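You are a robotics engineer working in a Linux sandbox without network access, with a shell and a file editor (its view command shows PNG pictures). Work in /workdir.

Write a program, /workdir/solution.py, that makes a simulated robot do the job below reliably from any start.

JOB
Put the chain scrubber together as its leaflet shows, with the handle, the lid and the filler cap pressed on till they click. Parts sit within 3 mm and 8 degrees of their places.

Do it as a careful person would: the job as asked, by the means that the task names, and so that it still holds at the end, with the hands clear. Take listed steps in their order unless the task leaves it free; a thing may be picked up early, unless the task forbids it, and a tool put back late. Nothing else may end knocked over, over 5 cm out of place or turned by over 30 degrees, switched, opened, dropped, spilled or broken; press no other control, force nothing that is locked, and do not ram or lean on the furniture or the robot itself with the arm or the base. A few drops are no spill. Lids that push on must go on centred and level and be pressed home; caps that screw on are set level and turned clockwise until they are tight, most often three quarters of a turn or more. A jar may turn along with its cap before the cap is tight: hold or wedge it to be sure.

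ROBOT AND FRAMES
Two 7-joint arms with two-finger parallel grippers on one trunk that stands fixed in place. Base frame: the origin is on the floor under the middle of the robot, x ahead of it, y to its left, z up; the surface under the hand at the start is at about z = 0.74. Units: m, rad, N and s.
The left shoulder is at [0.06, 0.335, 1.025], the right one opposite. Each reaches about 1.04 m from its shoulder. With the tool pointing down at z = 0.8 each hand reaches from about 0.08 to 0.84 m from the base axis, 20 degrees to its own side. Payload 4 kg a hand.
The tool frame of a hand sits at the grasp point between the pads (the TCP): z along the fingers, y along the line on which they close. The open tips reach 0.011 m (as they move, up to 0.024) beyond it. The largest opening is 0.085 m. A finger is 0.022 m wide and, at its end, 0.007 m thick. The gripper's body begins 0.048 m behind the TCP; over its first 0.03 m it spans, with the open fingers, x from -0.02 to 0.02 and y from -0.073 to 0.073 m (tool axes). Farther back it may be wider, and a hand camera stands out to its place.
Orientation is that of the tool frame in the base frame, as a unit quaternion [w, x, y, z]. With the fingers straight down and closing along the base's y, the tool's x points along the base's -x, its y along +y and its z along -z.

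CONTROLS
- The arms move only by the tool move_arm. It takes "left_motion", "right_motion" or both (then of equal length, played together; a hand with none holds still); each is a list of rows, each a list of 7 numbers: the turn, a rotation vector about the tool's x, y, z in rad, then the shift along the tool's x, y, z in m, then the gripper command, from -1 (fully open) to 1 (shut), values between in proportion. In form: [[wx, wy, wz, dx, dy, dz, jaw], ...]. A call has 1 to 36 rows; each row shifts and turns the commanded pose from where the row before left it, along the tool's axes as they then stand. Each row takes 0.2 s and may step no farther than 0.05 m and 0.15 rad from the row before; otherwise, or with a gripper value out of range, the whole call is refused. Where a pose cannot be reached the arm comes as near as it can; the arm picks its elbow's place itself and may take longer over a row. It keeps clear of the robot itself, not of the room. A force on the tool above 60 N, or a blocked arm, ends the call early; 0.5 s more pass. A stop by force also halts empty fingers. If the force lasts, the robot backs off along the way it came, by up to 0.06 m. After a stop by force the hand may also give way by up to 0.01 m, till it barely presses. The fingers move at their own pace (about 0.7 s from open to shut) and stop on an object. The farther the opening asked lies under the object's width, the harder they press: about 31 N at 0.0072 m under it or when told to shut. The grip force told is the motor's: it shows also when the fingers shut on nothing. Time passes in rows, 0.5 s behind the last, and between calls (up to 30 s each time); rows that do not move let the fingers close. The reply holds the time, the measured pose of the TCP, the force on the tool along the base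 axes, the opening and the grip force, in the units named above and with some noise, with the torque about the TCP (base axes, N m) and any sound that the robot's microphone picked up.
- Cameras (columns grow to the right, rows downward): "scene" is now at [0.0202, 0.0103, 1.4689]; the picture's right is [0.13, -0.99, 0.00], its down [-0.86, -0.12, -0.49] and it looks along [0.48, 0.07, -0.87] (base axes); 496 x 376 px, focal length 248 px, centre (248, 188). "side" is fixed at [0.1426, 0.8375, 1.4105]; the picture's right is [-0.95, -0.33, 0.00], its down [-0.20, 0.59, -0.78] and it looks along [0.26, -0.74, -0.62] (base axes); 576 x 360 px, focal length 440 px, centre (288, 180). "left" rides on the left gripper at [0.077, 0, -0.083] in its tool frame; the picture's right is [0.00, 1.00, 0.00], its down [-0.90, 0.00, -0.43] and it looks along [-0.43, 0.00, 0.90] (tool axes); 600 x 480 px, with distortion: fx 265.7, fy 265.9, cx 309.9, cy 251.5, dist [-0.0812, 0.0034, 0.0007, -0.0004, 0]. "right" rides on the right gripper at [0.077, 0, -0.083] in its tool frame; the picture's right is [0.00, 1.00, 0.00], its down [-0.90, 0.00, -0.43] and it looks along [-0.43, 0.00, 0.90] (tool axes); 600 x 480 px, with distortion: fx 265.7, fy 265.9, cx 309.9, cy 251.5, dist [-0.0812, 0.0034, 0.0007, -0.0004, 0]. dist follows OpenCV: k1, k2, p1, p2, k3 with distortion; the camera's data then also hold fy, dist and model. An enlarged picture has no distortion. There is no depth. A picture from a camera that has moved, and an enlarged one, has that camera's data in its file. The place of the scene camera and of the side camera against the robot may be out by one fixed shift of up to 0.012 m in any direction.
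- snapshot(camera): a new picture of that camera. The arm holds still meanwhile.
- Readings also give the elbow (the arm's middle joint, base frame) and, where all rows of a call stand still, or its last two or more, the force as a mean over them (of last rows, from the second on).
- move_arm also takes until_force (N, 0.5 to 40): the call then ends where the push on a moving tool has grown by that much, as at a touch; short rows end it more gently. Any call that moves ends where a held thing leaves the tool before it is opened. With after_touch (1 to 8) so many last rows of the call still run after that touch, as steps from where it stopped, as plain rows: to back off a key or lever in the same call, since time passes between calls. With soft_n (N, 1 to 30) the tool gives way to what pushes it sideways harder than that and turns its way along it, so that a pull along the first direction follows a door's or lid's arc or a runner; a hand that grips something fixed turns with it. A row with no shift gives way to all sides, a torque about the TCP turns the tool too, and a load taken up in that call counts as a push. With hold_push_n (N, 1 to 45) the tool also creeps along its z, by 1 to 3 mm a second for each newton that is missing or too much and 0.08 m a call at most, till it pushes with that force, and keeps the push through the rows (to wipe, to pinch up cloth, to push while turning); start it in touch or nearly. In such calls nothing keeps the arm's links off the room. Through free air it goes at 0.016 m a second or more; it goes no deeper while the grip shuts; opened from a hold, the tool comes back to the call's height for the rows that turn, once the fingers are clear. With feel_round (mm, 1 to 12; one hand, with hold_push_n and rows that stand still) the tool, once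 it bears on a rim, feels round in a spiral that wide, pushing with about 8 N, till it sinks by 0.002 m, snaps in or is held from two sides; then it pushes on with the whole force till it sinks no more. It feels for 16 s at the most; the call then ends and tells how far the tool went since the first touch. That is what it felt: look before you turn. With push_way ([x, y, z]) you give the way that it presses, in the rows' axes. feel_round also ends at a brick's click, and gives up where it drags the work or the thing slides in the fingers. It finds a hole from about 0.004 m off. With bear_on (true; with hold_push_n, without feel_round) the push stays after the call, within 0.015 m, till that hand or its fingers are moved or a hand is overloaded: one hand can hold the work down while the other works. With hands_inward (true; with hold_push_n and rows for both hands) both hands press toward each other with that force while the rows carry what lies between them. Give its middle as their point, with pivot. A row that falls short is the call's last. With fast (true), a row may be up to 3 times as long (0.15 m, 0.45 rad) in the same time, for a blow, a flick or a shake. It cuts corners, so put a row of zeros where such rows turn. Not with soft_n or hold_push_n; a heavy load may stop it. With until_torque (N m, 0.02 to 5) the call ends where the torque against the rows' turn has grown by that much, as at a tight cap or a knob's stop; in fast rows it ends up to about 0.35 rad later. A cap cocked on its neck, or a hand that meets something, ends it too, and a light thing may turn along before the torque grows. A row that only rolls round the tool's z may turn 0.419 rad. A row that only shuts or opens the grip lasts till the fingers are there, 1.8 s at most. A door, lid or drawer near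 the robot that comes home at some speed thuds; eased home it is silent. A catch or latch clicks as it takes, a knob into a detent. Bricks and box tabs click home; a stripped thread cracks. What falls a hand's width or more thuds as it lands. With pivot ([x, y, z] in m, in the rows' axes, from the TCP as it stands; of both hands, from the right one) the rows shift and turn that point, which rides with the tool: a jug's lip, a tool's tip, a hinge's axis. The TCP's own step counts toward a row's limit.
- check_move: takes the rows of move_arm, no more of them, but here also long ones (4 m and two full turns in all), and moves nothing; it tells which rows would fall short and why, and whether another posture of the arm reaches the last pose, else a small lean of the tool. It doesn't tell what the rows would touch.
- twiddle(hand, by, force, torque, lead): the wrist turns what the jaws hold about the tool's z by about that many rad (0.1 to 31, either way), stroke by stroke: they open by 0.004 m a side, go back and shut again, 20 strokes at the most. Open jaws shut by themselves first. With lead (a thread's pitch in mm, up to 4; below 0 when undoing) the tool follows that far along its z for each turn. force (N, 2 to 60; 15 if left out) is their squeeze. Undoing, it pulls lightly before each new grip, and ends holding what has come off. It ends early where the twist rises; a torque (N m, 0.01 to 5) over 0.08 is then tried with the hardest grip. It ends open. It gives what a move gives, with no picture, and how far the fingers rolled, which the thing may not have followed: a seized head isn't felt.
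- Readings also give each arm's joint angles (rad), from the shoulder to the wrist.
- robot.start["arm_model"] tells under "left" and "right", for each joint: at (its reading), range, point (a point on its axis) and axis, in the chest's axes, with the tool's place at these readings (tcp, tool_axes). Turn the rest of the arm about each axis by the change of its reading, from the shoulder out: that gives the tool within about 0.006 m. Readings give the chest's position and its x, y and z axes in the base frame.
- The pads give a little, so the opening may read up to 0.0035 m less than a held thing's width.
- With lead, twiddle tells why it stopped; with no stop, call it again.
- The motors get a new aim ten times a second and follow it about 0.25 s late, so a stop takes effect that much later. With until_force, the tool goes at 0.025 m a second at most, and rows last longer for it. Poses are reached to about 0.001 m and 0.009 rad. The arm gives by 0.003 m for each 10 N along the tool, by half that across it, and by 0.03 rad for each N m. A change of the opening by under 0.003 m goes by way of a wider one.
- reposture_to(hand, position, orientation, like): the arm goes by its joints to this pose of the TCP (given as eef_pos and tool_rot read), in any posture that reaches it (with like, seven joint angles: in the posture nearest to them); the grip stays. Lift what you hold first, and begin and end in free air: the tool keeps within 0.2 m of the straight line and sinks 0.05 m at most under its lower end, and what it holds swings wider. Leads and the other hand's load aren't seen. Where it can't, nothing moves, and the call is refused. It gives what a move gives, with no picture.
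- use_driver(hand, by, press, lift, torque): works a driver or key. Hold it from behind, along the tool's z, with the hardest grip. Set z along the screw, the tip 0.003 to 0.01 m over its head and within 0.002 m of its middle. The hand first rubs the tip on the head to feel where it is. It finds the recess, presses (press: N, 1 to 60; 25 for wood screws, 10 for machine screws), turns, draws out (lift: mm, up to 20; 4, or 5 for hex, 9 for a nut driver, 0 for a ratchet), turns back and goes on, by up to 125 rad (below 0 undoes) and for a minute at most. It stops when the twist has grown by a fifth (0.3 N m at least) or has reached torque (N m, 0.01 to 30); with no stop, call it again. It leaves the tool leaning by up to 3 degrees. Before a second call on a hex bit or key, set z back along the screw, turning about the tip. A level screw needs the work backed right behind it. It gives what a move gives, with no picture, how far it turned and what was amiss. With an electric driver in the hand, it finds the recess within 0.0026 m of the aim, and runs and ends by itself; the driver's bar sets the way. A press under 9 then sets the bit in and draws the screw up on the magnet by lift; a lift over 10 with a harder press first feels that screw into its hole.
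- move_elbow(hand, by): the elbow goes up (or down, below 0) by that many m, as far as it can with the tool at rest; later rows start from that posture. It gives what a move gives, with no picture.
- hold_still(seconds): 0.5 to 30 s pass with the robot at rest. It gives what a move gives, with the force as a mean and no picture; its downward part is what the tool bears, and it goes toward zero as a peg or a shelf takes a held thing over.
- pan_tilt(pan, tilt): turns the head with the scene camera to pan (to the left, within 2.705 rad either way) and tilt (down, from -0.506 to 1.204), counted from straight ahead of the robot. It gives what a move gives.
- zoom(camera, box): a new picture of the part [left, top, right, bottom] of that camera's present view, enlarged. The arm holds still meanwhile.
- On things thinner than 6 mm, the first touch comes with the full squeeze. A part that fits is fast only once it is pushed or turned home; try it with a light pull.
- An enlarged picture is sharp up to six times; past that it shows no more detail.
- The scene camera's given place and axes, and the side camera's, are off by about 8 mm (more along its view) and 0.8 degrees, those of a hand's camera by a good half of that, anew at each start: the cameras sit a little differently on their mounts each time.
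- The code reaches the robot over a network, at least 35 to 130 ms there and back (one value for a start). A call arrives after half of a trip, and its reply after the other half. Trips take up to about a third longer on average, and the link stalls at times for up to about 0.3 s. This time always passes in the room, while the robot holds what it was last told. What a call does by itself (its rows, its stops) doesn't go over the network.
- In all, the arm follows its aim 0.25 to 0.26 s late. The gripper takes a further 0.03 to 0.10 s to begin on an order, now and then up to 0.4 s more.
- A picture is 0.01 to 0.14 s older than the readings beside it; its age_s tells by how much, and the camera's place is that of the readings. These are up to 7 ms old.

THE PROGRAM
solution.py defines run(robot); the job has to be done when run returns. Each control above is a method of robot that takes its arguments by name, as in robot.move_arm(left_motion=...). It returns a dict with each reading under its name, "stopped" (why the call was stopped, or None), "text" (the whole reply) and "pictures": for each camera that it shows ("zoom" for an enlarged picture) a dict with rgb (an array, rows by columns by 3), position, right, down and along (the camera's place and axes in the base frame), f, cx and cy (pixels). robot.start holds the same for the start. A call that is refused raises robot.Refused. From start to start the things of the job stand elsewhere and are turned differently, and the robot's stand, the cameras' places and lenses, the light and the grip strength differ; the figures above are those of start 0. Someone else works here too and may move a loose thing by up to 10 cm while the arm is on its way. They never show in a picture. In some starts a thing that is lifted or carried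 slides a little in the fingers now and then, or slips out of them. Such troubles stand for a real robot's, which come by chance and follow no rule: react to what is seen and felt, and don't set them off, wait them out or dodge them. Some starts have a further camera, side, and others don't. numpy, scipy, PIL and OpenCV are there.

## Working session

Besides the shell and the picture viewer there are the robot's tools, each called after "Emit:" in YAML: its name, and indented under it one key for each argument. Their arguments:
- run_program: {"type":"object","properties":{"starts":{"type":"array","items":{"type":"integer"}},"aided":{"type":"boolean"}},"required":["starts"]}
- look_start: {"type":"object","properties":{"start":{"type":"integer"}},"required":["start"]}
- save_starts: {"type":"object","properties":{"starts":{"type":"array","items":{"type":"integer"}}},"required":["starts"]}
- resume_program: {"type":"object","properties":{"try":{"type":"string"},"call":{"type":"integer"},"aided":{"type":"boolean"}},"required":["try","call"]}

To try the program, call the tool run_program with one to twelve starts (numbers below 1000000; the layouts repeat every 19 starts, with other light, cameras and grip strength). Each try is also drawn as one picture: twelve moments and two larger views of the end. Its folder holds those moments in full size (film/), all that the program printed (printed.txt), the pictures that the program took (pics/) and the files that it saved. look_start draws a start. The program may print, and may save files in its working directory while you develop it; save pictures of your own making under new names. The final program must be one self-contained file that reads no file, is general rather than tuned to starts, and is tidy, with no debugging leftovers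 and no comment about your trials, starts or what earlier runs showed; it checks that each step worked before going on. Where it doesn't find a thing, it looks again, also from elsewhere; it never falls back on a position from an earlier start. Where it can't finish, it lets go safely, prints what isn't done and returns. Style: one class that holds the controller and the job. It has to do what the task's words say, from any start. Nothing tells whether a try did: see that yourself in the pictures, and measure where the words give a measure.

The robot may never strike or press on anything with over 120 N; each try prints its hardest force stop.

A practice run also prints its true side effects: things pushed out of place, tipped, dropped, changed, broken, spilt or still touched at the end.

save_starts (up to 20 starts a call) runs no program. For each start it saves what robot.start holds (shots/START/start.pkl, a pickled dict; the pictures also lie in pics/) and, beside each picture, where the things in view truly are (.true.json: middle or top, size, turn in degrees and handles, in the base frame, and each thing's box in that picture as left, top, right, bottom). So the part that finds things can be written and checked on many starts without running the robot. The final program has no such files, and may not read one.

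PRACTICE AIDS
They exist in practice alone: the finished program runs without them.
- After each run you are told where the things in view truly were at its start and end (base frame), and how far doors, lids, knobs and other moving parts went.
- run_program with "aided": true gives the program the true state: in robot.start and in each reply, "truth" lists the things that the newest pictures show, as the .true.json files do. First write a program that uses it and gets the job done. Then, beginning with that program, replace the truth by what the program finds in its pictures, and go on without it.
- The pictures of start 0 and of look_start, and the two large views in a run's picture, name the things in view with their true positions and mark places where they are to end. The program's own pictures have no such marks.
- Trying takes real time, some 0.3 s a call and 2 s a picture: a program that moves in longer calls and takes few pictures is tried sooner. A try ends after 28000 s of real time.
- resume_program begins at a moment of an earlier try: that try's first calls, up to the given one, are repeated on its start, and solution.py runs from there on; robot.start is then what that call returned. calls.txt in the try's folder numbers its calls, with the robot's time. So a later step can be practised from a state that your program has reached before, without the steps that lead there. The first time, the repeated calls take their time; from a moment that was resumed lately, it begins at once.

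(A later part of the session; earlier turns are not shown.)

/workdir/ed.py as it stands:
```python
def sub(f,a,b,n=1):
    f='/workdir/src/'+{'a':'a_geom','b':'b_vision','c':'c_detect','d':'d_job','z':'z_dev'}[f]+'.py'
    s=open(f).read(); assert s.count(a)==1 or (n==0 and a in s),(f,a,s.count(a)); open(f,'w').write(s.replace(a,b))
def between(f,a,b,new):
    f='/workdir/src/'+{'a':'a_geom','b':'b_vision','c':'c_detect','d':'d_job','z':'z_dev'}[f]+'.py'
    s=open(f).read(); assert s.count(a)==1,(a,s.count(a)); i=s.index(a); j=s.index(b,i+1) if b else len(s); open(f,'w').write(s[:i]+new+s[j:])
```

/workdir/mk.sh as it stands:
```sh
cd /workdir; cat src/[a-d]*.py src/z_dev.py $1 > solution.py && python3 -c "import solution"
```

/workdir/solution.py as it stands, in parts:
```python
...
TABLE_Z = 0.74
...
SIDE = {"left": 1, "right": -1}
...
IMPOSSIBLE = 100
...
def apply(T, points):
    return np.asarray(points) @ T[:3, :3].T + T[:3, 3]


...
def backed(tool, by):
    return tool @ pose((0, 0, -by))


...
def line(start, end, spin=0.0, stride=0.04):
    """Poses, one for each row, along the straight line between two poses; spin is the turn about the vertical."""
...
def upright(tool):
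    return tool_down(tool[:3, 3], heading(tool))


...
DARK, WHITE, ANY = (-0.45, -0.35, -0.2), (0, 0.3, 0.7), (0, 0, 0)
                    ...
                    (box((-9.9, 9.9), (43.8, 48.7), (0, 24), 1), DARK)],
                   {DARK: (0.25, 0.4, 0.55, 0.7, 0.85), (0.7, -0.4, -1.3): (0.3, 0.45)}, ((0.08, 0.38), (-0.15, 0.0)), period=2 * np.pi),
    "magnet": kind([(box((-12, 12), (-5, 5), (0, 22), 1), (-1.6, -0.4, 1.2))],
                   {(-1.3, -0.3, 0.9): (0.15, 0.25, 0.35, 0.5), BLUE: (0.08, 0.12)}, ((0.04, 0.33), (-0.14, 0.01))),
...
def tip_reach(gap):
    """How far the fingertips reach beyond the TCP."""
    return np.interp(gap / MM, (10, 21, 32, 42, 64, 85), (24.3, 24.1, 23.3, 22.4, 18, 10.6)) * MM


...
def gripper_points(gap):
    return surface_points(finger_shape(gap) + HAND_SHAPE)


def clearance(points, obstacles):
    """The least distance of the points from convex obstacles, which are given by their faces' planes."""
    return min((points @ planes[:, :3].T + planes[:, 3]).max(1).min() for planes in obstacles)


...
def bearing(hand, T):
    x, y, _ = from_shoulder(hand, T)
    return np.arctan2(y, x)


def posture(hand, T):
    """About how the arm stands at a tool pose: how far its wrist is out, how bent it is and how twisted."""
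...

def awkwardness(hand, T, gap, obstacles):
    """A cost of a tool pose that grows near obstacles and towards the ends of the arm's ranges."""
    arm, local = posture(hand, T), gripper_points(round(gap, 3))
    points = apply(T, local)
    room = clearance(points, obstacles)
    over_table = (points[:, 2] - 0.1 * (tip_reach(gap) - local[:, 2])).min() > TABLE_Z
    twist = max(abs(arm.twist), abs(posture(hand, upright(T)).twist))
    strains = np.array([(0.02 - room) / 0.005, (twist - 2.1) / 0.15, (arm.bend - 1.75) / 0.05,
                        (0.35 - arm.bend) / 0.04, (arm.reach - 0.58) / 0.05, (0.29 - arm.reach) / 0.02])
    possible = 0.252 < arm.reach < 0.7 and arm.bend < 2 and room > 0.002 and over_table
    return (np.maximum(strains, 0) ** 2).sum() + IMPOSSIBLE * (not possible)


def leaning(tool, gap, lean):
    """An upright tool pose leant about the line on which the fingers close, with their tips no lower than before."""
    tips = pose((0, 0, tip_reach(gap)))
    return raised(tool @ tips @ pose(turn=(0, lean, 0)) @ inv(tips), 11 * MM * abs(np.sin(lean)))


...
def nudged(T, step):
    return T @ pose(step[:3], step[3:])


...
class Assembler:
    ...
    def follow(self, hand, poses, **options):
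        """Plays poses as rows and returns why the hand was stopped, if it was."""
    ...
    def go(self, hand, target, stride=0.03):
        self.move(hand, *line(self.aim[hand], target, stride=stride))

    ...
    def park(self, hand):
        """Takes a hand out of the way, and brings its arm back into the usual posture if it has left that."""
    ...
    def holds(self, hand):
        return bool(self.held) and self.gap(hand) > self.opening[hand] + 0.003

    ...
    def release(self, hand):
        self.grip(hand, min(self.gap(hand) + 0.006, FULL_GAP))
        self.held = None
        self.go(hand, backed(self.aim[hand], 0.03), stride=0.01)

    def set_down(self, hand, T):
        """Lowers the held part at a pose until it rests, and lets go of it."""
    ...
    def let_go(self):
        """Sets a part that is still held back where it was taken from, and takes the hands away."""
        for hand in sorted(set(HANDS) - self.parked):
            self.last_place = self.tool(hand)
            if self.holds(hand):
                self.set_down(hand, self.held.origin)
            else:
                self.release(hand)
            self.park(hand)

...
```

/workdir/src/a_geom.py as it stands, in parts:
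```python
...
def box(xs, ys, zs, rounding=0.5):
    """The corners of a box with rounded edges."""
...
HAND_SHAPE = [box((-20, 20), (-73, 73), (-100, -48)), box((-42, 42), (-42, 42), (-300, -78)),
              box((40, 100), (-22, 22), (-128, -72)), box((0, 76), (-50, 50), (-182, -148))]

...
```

```bash
cd /workdir; cat src/b_vision.py src/c_detect.py
```

```text
# ---------------------------------------------------------------- fitting outlines to pictures

def camera_pose(picture):
    axes = np.array([picture["right"], picture["down"], picture["along"]], float).T
    return pose(picture["position"], Rotation.from_matrix(axes).as_rotvec())


def make_view(picture, T):
    """A picture with the pose of its camera; covers are the pieces that hide parts of it."""
    rgb = cv2.GaussianBlur(np.asarray(picture["rgb"], np.float32), (0, 0), 1.0)
    centre = np.array([picture["cx"], picture["cy"]]) - 0.5
    return SimpleNamespace(rgb=rgb, T=T, f=float(picture["f"]), centre=centre, covers=[])


def project(view, points):
    local = (np.asarray(points) - view.T[:3, 3]) @ view.T[:3, :3]
    return view.f * local[..., :2] / np.maximum(local[..., 2:], 0.01) + view.centre


def unproject(view, pixels, z):
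    """Where the rays through the pixels meet the level plane at height z."""
    flat = (np.asarray(pixels, float) - view.centre) / view.f
    rays = np.concatenate([flat, np.ones_like(flat[..., :1])], -1) @ view.T[:3, :3].T
    return view.T[:3, 3] + rays * (z - view.T[2, 3]) / np.minimum(rays[..., 2:], -1e-3)


def in_picture(view, pixels):
    return ((pixels > 4) & (pixels < np.array(view.rgb.shape[1::-1]) - 5)).all(-1)


def sample(image, pixels):
    pixels = pixels.astype(np.float32)
    return cv2.remap(image, pixels[..., 0], pixels[..., 1], cv2.INTER_LINEAR, borderMode=cv2.BORDER_REPLICATE)


def hull_of(view, points):
    """The outline of a convex piece: its corners' indices and pixels, and its sides' outward normals."""
    pixels = project(view, points)
    order = cv2.convexHull(pixels.astype(np.float32), returnPoints=False)[:, 0]
    corners = pixels[order]
    sides = np.roll(corners, -1, 0) - corners
    lengths = np.linalg.norm(sides, axis=1) + 1e-9
    normals = np.c_[sides[:, 1], -sides[:, 0]] / lengths[:, None]
    return SimpleNamespace(order=order, corners=corners, lengths=lengths, normals=normals)


def outside_by(hull, pixels):
    solid = hull.lengths > 0.05
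    offsets = (hull.corners * hull.normals).sum(1)
    return (pixels @ hull.normals[solid].T - offsets[solid]).max(1, initial=-1e9)


def outline(view, shape, T):
    """Points on the visible outline of a shape in its own frame, their normals in the picture and their pieces."""
    hulls = [hull_of(view, apply(T, piece)) for piece in shape]
    covers = [hull_of(view, piece) for piece in view.covers]
    spacing = max(hull.lengths.sum() for hull in hulls) / 250 + 0.5
    points, normals, owners = [], [], []
    for index, (piece, hull) in enumerate(zip(shape, hulls)):
        ends = np.cumsum(hull.lengths)
        run = np.arange(spacing / 2, ends[-1], spacing)
        side = np.searchsorted(ends, run)
        share = (1 - (ends[side] - run) / hull.lengths[side])[:, None]
        found = piece[hull.order[side]] * (1 - share) + piece[np.roll(hull.order, -1)[side]] * share
        pixels = project(view, apply(T, found))
        keep = in_picture(view, pixels)
        for other in hulls:
            if other is not hull:
                keep &= outside_by(other, pixels) > -0.2
        for cover in covers:
            keep &= outside_by(cover, pixels) > 0.008 * view.f
        # An upright face seen edge-on mirrors the table, so its lower edge does not show.
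        normal = hull.normals[side]
        plane = np.c_[normal, -((pixels - view.centre) * normal).sum(1) / view.f]
        edge_on = abs(plane @ view.T[2, :3]) < 0.15 * np.linalg.norm(plane, axis=1)
        keep &= ~(edge_on & ((found - piece.mean(0)) @ T[2, :3] < -8 * MM))
        points.append(found[keep])
        normals.append(normal[keep])
        owners += [index] * keep.sum()
    return np.vstack(points), np.vstack(normals), np.array(owners, int)


def find_edges(view, pixels, normals, span, keys):
    """For each pixel, the offset along its normal of the clearest nearby edge, and the edge's strength.

    An edge is where the pixel's colour key falls off; with the key ANY, every change of colour counts.
    """
    reach = int(np.ceil(span)) + 2
    steps = np.arange(-reach, reach + 1)
    along = np.c_[-normals[:, 1], normals[:, 0]]
    line = pixels[:, None] + steps[:, None] * normals[:, None]
    colour = sum(sample(view.rgb, line + k * along[:, None]) for k in (-1.5, 0, 1.5)) / 3
    total = colour.sum(2, keepdims=True) + 30
    slope = np.gradient(colour, axis=1) * 3 / np.median(total)
    unkeyed = np.linalg.norm(slope, axis=2) / 2 + 6 * np.linalg.norm(np.gradient(colour / total, axis=1), axis=2)
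    change = np.where(keys.any(1)[:, None], np.maximum(-(slope * keys[:, None]).sum(2), 0), unkeyed)
    strength = change[:, 1:-1] * (change[:, 1:-1] >= change[:, :-2]) * (change[:, 1:-1] > change[:, 2:])
    rows, best = np.arange(len(pixels)), (strength * np.exp(-0.7 * (steps[1:-1] / span) ** 2)).argmax(1)
    before, top, after = (change[rows, best + k] for k in range(3))
    fine = np.clip((after - before) / (2 * np.maximum(2 * top - before - after, 1e-6)), -0.5, 0.5)
    return steps[best + 1] + fine, strength[rows, best]


def nudged(T, step):
    return T @ pose(step[:3], step[3:])


def edge_misses(view, thing, T, span):
    """A thing's outline at a pose, the edges found near it, and how the pose moves the outline towards them."""
    points, normals, owners = outline(view, thing.shape, T)
    if len(points) < 12:
        return None
    pixels = project(view, apply(T, points))
    offsets, strength = find_edges(view, pixels, normals, span, thing.keys[owners])
    slopes = [((project(view, apply(nudged(T, 1e-5 * way), points)) - pixels) * normals).sum(1) for way in np.eye(6)]
    return points, normals, pixels + offsets[:, None] * normals, offsets, strength, np.transpose(slopes) / 1e-5


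def fit(views, thing, guess, freedom, search):
    """Fits a thing's outline to pictures.

    freedom says how far the pose may plausibly be from the guess (three shifts and three turns, in the
    thing's frame) and search how far from the guess edges are sought, in metres. The result's quality is
    the share of the outline that lies on an edge.
    """
    free = np.flatnonzero(freedom)
    stiffness = np.diag(np.asarray(freedom, float)[free] ** -2)
    scale = np.mean([view.f / norm(apply(guess, thing.shape[0].mean(0)) - view.T[:3, 3]) for view in views])
    tight = max(0.3 * MM * scale, 0.8)
    step, span = np.zeros(6), max(search * scale, 3 * tight)
    for _ in range(int(np.log(span / tight) / np.log(1.4)) + 2):
        misses = list(filter(None, (edge_misses(view, thing, nudged(guess, step), span) for view in views)))
        if len(misses) < min(len(views), 2):
            return SimpleNamespace(T=guess, quality=0.0)
        points, normals, edges, offsets, strength, slopes = (np.concatenate(parts) for parts in zip(*misses))
        slopes, trust, change = slopes[:, free], np.clip(strength / 0.06, 0, 1), np.zeros(len(free))
        for width in (span, span / 2, span / 3, span / 4):
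            weight = trust / (1 + ((offsets - slopes @ change) / width) ** 2) ** 2 / (2 * tight) ** 2
            change = np.linalg.solve((slopes.T * weight) @ slopes + stiffness,
                                     slopes.T @ (weight * offsets) - stiffness @ step[free])
        step[free] += change
        span = max(span / 1.4, 2.5 * tight)
    good = (abs(offsets - slopes @ change) < 1.5 * tight) & (strength > 0.03)
    return SimpleNamespace(T=nudged(guess, step), quality=good.mean(),
                           points=points[good], normals=normals[good], edges=edges[good])


def solve_mount(sightings, mount, body, body_doubt):
    """The camera's pose on its carrier and the body's on the table that best explain (view, fit) pairs."""
    def unpack(x):
        return nudged(mount, x[:6] * (0.01, 0.01, 0.01, 0.015, 0.015, 0.015)), nudged(body, body_doubt * np.insert(x[6:], 2, (0, 0, 0)))

    def misses(x):
        camera, T = unpack(x)
        parts = [x]
        for view, found in sightings:
            moved = SimpleNamespace(T=view.carrier @ camera, f=view.f, centre=view.centre)
            parts.append(((project(moved, apply(T, found.points)) - found.edges) * found.normals).sum(1))
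        return np.concatenate(parts)

    return unpack(least_squares(misses, np.zeros(9), loss="soft_l1", f_scale=2).x)


# ---------------------------------------------------------------- finding things in pictures

def mosaic(views):
    """One large picture from enlarged pictures that were taken from the same place."""
    f = min(view.f for view in views)
    low = np.min([-view.centre * f / view.f for view in views], axis=0)
    high = np.max([(view.rgb.shape[1::-1] - view.centre) * f / view.f for view in views], axis=0)
    size = tuple(int(n) for n in high - low)
    total = np.zeros((size[1], size[0], 4), np.float32)
    for view in views:
        ramps = [np.minimum(np.arange(n), np.arange(n)[::-1]).astype(np.float32) for n in view.rgb.shape[:2]]
        weight = np.outer(*ramps)[..., None]
        warp = np.c_[np.eye(2) * f / view.f, -low - view.centre * f / view.f]
        total += cv2.warpAffine(np.dstack([view.rgb * weight, weight]), warp, size)
    return SimpleNamespace(rgb=total[..., :3] / (total[..., 3:] + 1e-6), T=views[0].T, f=f, centre=-low)


def log_colour(rgb):
    return np.log(rgb + np.float32(8))


def table_colour(view, middle, reach):
    """The table's colour, from an area of which most is bare table."""
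    spots = middle + np.array(list(itertools.product(np.linspace(-1, 1, 40), repeat=2))) * reach
    pixels = project(view, np.c_[spots, np.full(len(spots), TABLE_Z)])
    pixels = pixels[in_picture(view, pixels)]
    if len(pixels) < 10:
        raise RuntimeError("the table is out of sight")
    colours = log_colour(sample(view.rgb, pixels[None])[0])
    warmth = colours[:, 0] - colours[:, 2]
    low, high = np.percentile(warmth, (45, 80))
    return np.median(colours[(warmth >= low) & (warmth <= high)], axis=0)


def silhouette(view, pieces, size, origin=(0, 0), shrink=1):
    mask = np.zeros(size, np.uint8)
    for piece in pieces:
        corners = cv2.convexHull(((project(view, piece) - origin) / shrink * 16).astype(np.int32))
        cv2.fillConvexPoly(mask, corners, 1, shift=4)
    return mask > 0


def blobs(view, thing, colours, usable):
    """Patches of a thing's colour and of about its size, each with the place on the table that it suggests."""
    middle = np.vstack(thing.shape).mean(0)
    extent = np.sort(np.ptp(np.vstack(thing.shape), axis=0))
    grain = np.ones((2 * int(max(view.f / 800, view.f * 0.9 * MM / (view.T[2, 3] - TABLE_Z))) + 3,) * 2, np.uint8)
    for key, level in [(key, level) for key, levels in thing.cuts.items() for level in levels]:
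        mask = ((colours @ np.float32(key) > level) & usable).astype(np.uint8)
        mask = cv2.morphologyEx(cv2.morphologyEx(mask, cv2.MORPH_CLOSE, grain), cv2.MORPH_OPEN, grain)
        count, labels, stats, centres = cv2.connectedComponentsWithStats(mask)
        places = unproject(view, np.nan_to_num(centres), TABLE_Z + thing.height + middle[2])
        areas = stats[:, 4] * ((places - view.T[:3, 3]) @ view.T[:3, 2] / view.f) ** 2
        for label in range(1, count):
            if max(0.4 * extent[0], 0.15 * extent[1]) * extent[2] < areas[label] < 2.2 * extent[1] * extent[2]:
                corner, size = stats[label, :2], stats[label, 2:4]
                origin, shrink = np.maximum(corner - size.max() // 2, 0), size.max() // 70 + 1
                end = corner + size + size.max() // 2
                window = np.s_[origin[1]:end[1]:shrink, origin[0]:end[0]:shrink]
                yield SimpleNamespace(mask=labels[window] == label, usable=usable[window], colours=colours[window],
                                      origin=origin, shrink=shrink, place=places[label])


def match_blob(view, thing, blob):
    """The pose in which a thing best explains a blob, and how well it does."""
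    def drawn(T):
        pieces = [apply(T, piece) for piece in thing.shape]
        return silhouette(view, pieces, blob.mask.shape, blob.origin, blob.shrink) & blob.usable

    def overlap(T):
        mask = drawn(T)
        return (mask & blob.mask).sum() / max((mask | blob.mask).sum(), 1)

    guesses = []
    for yaw in np.arange(0, max(thing.period, 0.1) - 0.01, np.pi / 18):
        T = pose((*blob.place[:2], TABLE_Z + thing.height), (0, 0, yaw))
        covered = np.argwhere(drawn(T))
        if len(covered):
            centre = covered.mean(0)[::-1] * blob.shrink + blob.origin
            T = shifted(T, blob.place - unproject(view, centre, blob.place[2]))
        guesses.append(T)
    overlaps = np.array([overlap(T) for T in guesses])
    peaks = (overlaps >= np.roll(overlaps, 1)) & (overlaps >= np.roll(overlaps, -1))
    best = SimpleNamespace(score=0.0)
    search = 1 * MM + 0.08 * np.ptp(np.vstack(thing.shape), axis=0).max()
    for index in [k for k in np.argsort(-overlaps) if peaks[k] and overlaps[k] > max(0.4, 0.8 * overlaps.max())][:4]:
        found = fit([view], thing, guesses[index], freedom_of(thing, 0.01, 0.3, 0.008 * thing.perched), search)
        found.score = overlap(found.T) * (0.3 + 0.7 * found.quality)
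        best = max(best, found, key=lambda item: item.score)
    return best


def has_bristles(view, colours, T):
    """Whether a ring of white bristles surrounds the dark hub of an upright side brush."""
    ring = sample(colours, project(view, apply(T, lathe("z", (19.5, 7))))[None])[0]
    hub = sample(colours, project(view, apply(T, lathe("z", (20, 2.5))))[None])[0]
    quarters = np.median(ring.reshape(4, -1, 3), axis=1)
    return (quarters[:, 2].min() > np.median(hub[:, 2]) + 0.5 and np.ptp(quarters[:, 2]) < 0.5
            and (quarters[:, 2] - quarters[:, 0]).min() > 0.08)


def find(view, name):
    """All sightings of a kind of thing on the table, the best first."""
    thing, colours = KINDS[name], log_colour(view.rgb) - view.table
    usable = ~silhouette(view, view.covers, view.rgb.shape[:2]) & (view.rgb.max(2) > 0)
    sightings = []
    for blob in blobs(view, thing, colours, usable):
        if not blob.mask.any():
            continue
        red, green, blue = np.median(blob.colours[blob.mask], axis=0)
        tint = np.array([blue - red, red - green])
        if (tint < thing.tint[:, 0]).any() or (tint > thing.tint[:, 1]).any():
            continue
        found = match_blob(view, thing, blob)
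        if found.score > 0.35 and (name != "brush" or has_bristles(view, colours, found.T)):
            sightings.append(SimpleNamespace(name=name, T=found.T, score=found.score, seat=None))
    distinct = []
    for seen in sorted(sightings, key=lambda item: -item.score):
        if all(apart(seen.T, other.T) > 15 * MM for other in distinct):
            distinct.append(seen)
    return distinct


def is_new(seen, view, earlier):
    """Whether the place of a sighting looks different from how it looked in an earlier view."""
    points = apply(seen.T, surface_points([KINDS[seen.name].core]))
    points = (points + points.mean(0)) / 2
    now, before = (log_colour(sample(v.rgb, project(v, points)[None])[0]) - v.table for v in (view, earlier))
    return np.median(np.linalg.norm(now - before, axis=1)) > 0.07


def find_leaflets(view):
    """The poses of the leaning white boards, found by their borders."""
    def border(inset):
        across, up = np.linspace(-200, 200, 16), np.linspace(10, 290, 12)
        spots = [(y, h) for y in across for h in (inset, 304 - inset)]
        spots += [(y, h) for h in up for y in (inset - 210, 210 - inset)]
        return np.array([(0.5 * h, y, 0.866 * h) for y, h in spots]) * MM

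    def whiteness(places, points):
        pixels = project(view, places[:, None] + points)
        return sample(white, pixels) * in_picture(view, pixels)

    white = log_colour(view.rgb) @ np.float32((-0.5, 0, 1.5))
    places = np.array(list(itertools.product(np.arange(0.35, 0.7, 0.005), np.arange(-0.3, 1.0, 0.005), [TABLE_Z])))
    yaws = np.radians(np.arange(-6, 6.1, 1.5))
    scores = np.array([np.clip((whiteness(places, apply(at(yaw=yaw), border(5)))
                                - whiteness(places, apply(at(yaw=yaw), border(-5)))) / 0.15, -1, 1).mean(1)
                       for yaw in yaws])
    boards = []
    while scores.max() > 0.35 and len(boards) < 4:
        turn, place = np.unravel_index(scores.argmax(), scores.shape)
        boards.append(pose(places[place], (0, 0, yaws[turn])))
        scores[:, abs(places[:, 1] - places[place, 1]) < 0.42] = 0
    return boards
```

```bash
cd /workdir; python3 - <<'EOF'
exec(open('ed.py').read())
between('a','def awkwardness','def leaning','''def awkwardness(hand, T, gap, obstacles):
    """A cost of a tool pose that grows near obstacles, near the trunk and towards the ends of the arm's ranges."""
    arm, on_the_way, local = posture(hand, T), posture(hand, upright(T)), gripper_points(round(gap, 3))
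    points = apply(T, local)
    room = clearance(points, obstacles)
    over_table = (points[:, 2] - 0.1 * (tip_reach(gap) - local[:, 2])).min() > TABLE_Z
    twist, stretch = max(abs(arm.twist), abs(on_the_way.twist)), max(arm.reach, on_the_way.reach)
    inward = -SIDE[hand] * bearing(hand, backed(T, 0.09))
    strains = np.array([(0.02 - room) / 0.005, (twist - 2.1) / 0.15, (arm.bend - 1.75) / 0.05, (0.35 - arm.bend) / 0.04,
                        (stretch - 0.58) / 0.05, (0.29 - arm.reach) / 0.02, (inward - 1.15) / 0.04])
    possible = arm.reach > 0.252 and stretch < 0.7 and arm.bend < 2 and inward < 1.35 and room > 0.002 and over_table
    return (np.maximum(strains, 0) ** 2).sum() + IMPOSSIBLE * (not possible)


''')
sub('d','''        self.go(hand, backed(self.aim[hand], 0.03), stride=0.01)

    def set_down''','''        self.follow(hand, line(self.aim[hand], backed(self.aim[hand], 0.03), stride=0.01))

    def set_down''')
sub('d','''            if self.holds(hand):
                self.set_down(hand, self.held.origin)
''','''            if self.holds(hand):
                self.park(hand)
                self.set_down(hand, self.held.origin)
''')
sub('a','''                   {DARK: (0.25, 0.4, 0.55, 0.7, 0.85), (0.7, -0.4, -1.3): (0.3, 0.45)}, ((0.08, 0.38), (-0.15, 0.0)), period=2 * np.pi),''','''                   {DARK: (0.25, 0.4, 0.55, 0.7, 0.85), (0.7, -0.4, -1.3): (0.3, 0.45)},
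                   ((0.08, 0.38), (-0.15, 0.0)), period=2 * np.pi),''')
sub('b','''        return nudged(mount, x[:6] * (0.01, 0.01, 0.01, 0.015, 0.015, 0.015)), nudged(body, body_doubt * np.insert(x[6:], 2, (0, 0, 0)))''','''        return (nudged(mount, x[:6] * (0.01, 0.01, 0.01, 0.015, 0.015, 0.015)),
                nudged(body, body_doubt * np.insert(x[6:], 2, (0, 0, 0))))''')
EOF
cat > mkfinal.sh <<'EOF'
cd /workdir; cat src/[a-d]*.py | grep -v '^ *self\.\(note\|noted\|trace\)(' > solution.py && python3 -c "import solution" && awk 'length>120{print FILENAME": "FNR" long"}' solution.py; wc -l solution.py
EOF
sh mkfinal.sh; python3 -m pyflakes solution.py 2>&1 | head; ls runs/024_start15/film
```

```text
1326 solution.py
python3.13: No module named pyflakes
00_0s.png
01_27s.png
02_49s.png
03_76s.png
04_100s.png
05_135s.png
06_165s.png
07_221s.png
08_283s.png
09_352s.png
10_418s.png
11_505s.png
```

View /workdir/runs/024_start15/film.png

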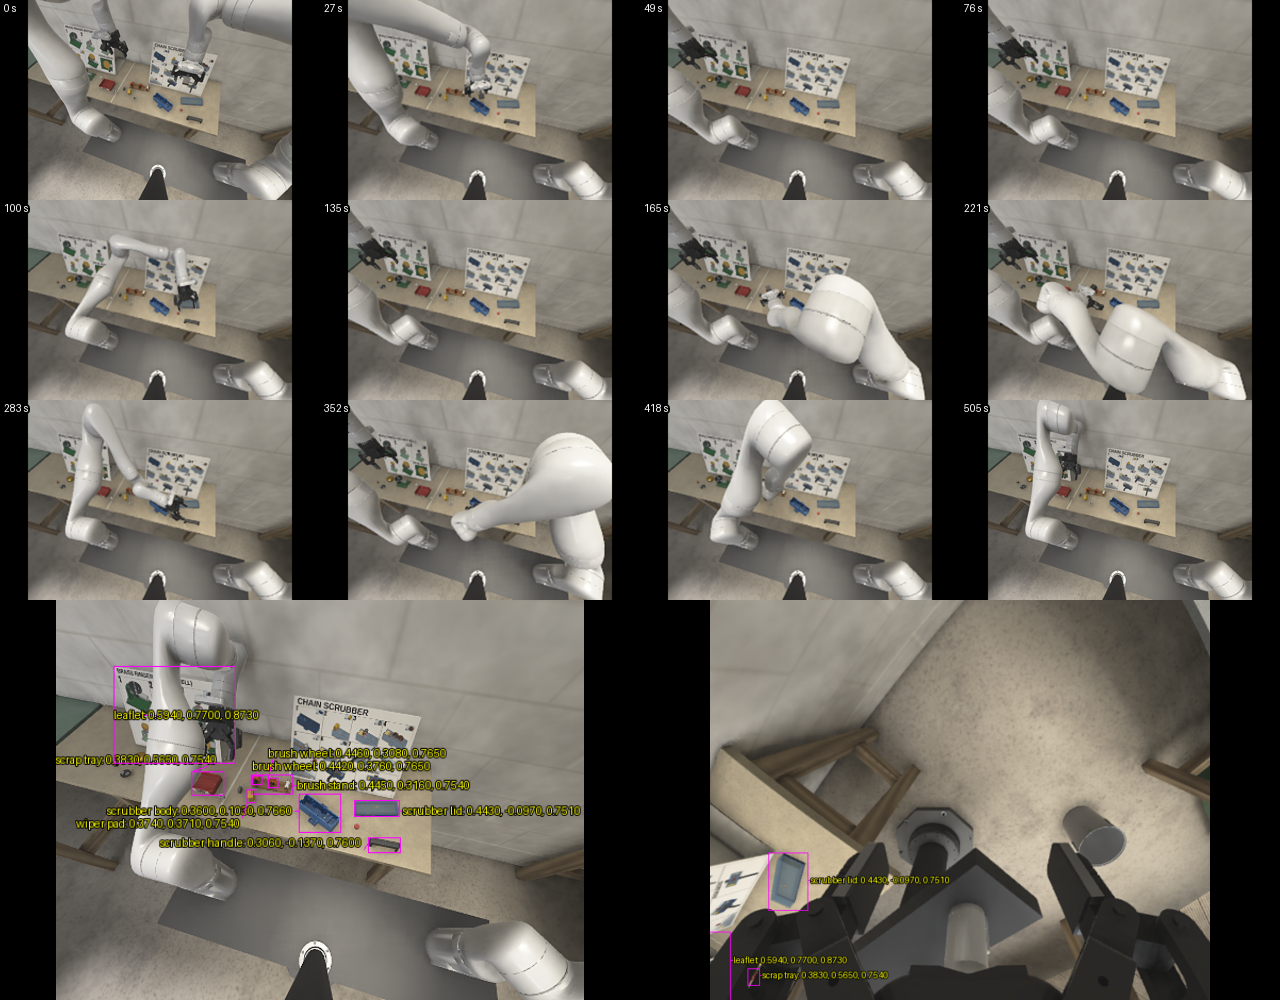

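```bash
cd /workdir; python3 - <<'EOF'
exec(open('ed.py').read())
sub('a','''              box((40, 100), (-22, 22), (-128, -72)), box((0, 76), (-50, 50), (-182, -148))]''','''              box((40, 100), (-22, 22), (-128, -72)), box((0, 76), (-50, 50), (-182, -148)),
              box((-65, 65), (-65, 65), (-365, -260))]''')
EOF
sh mk.sh
```

```text
(no output)
```

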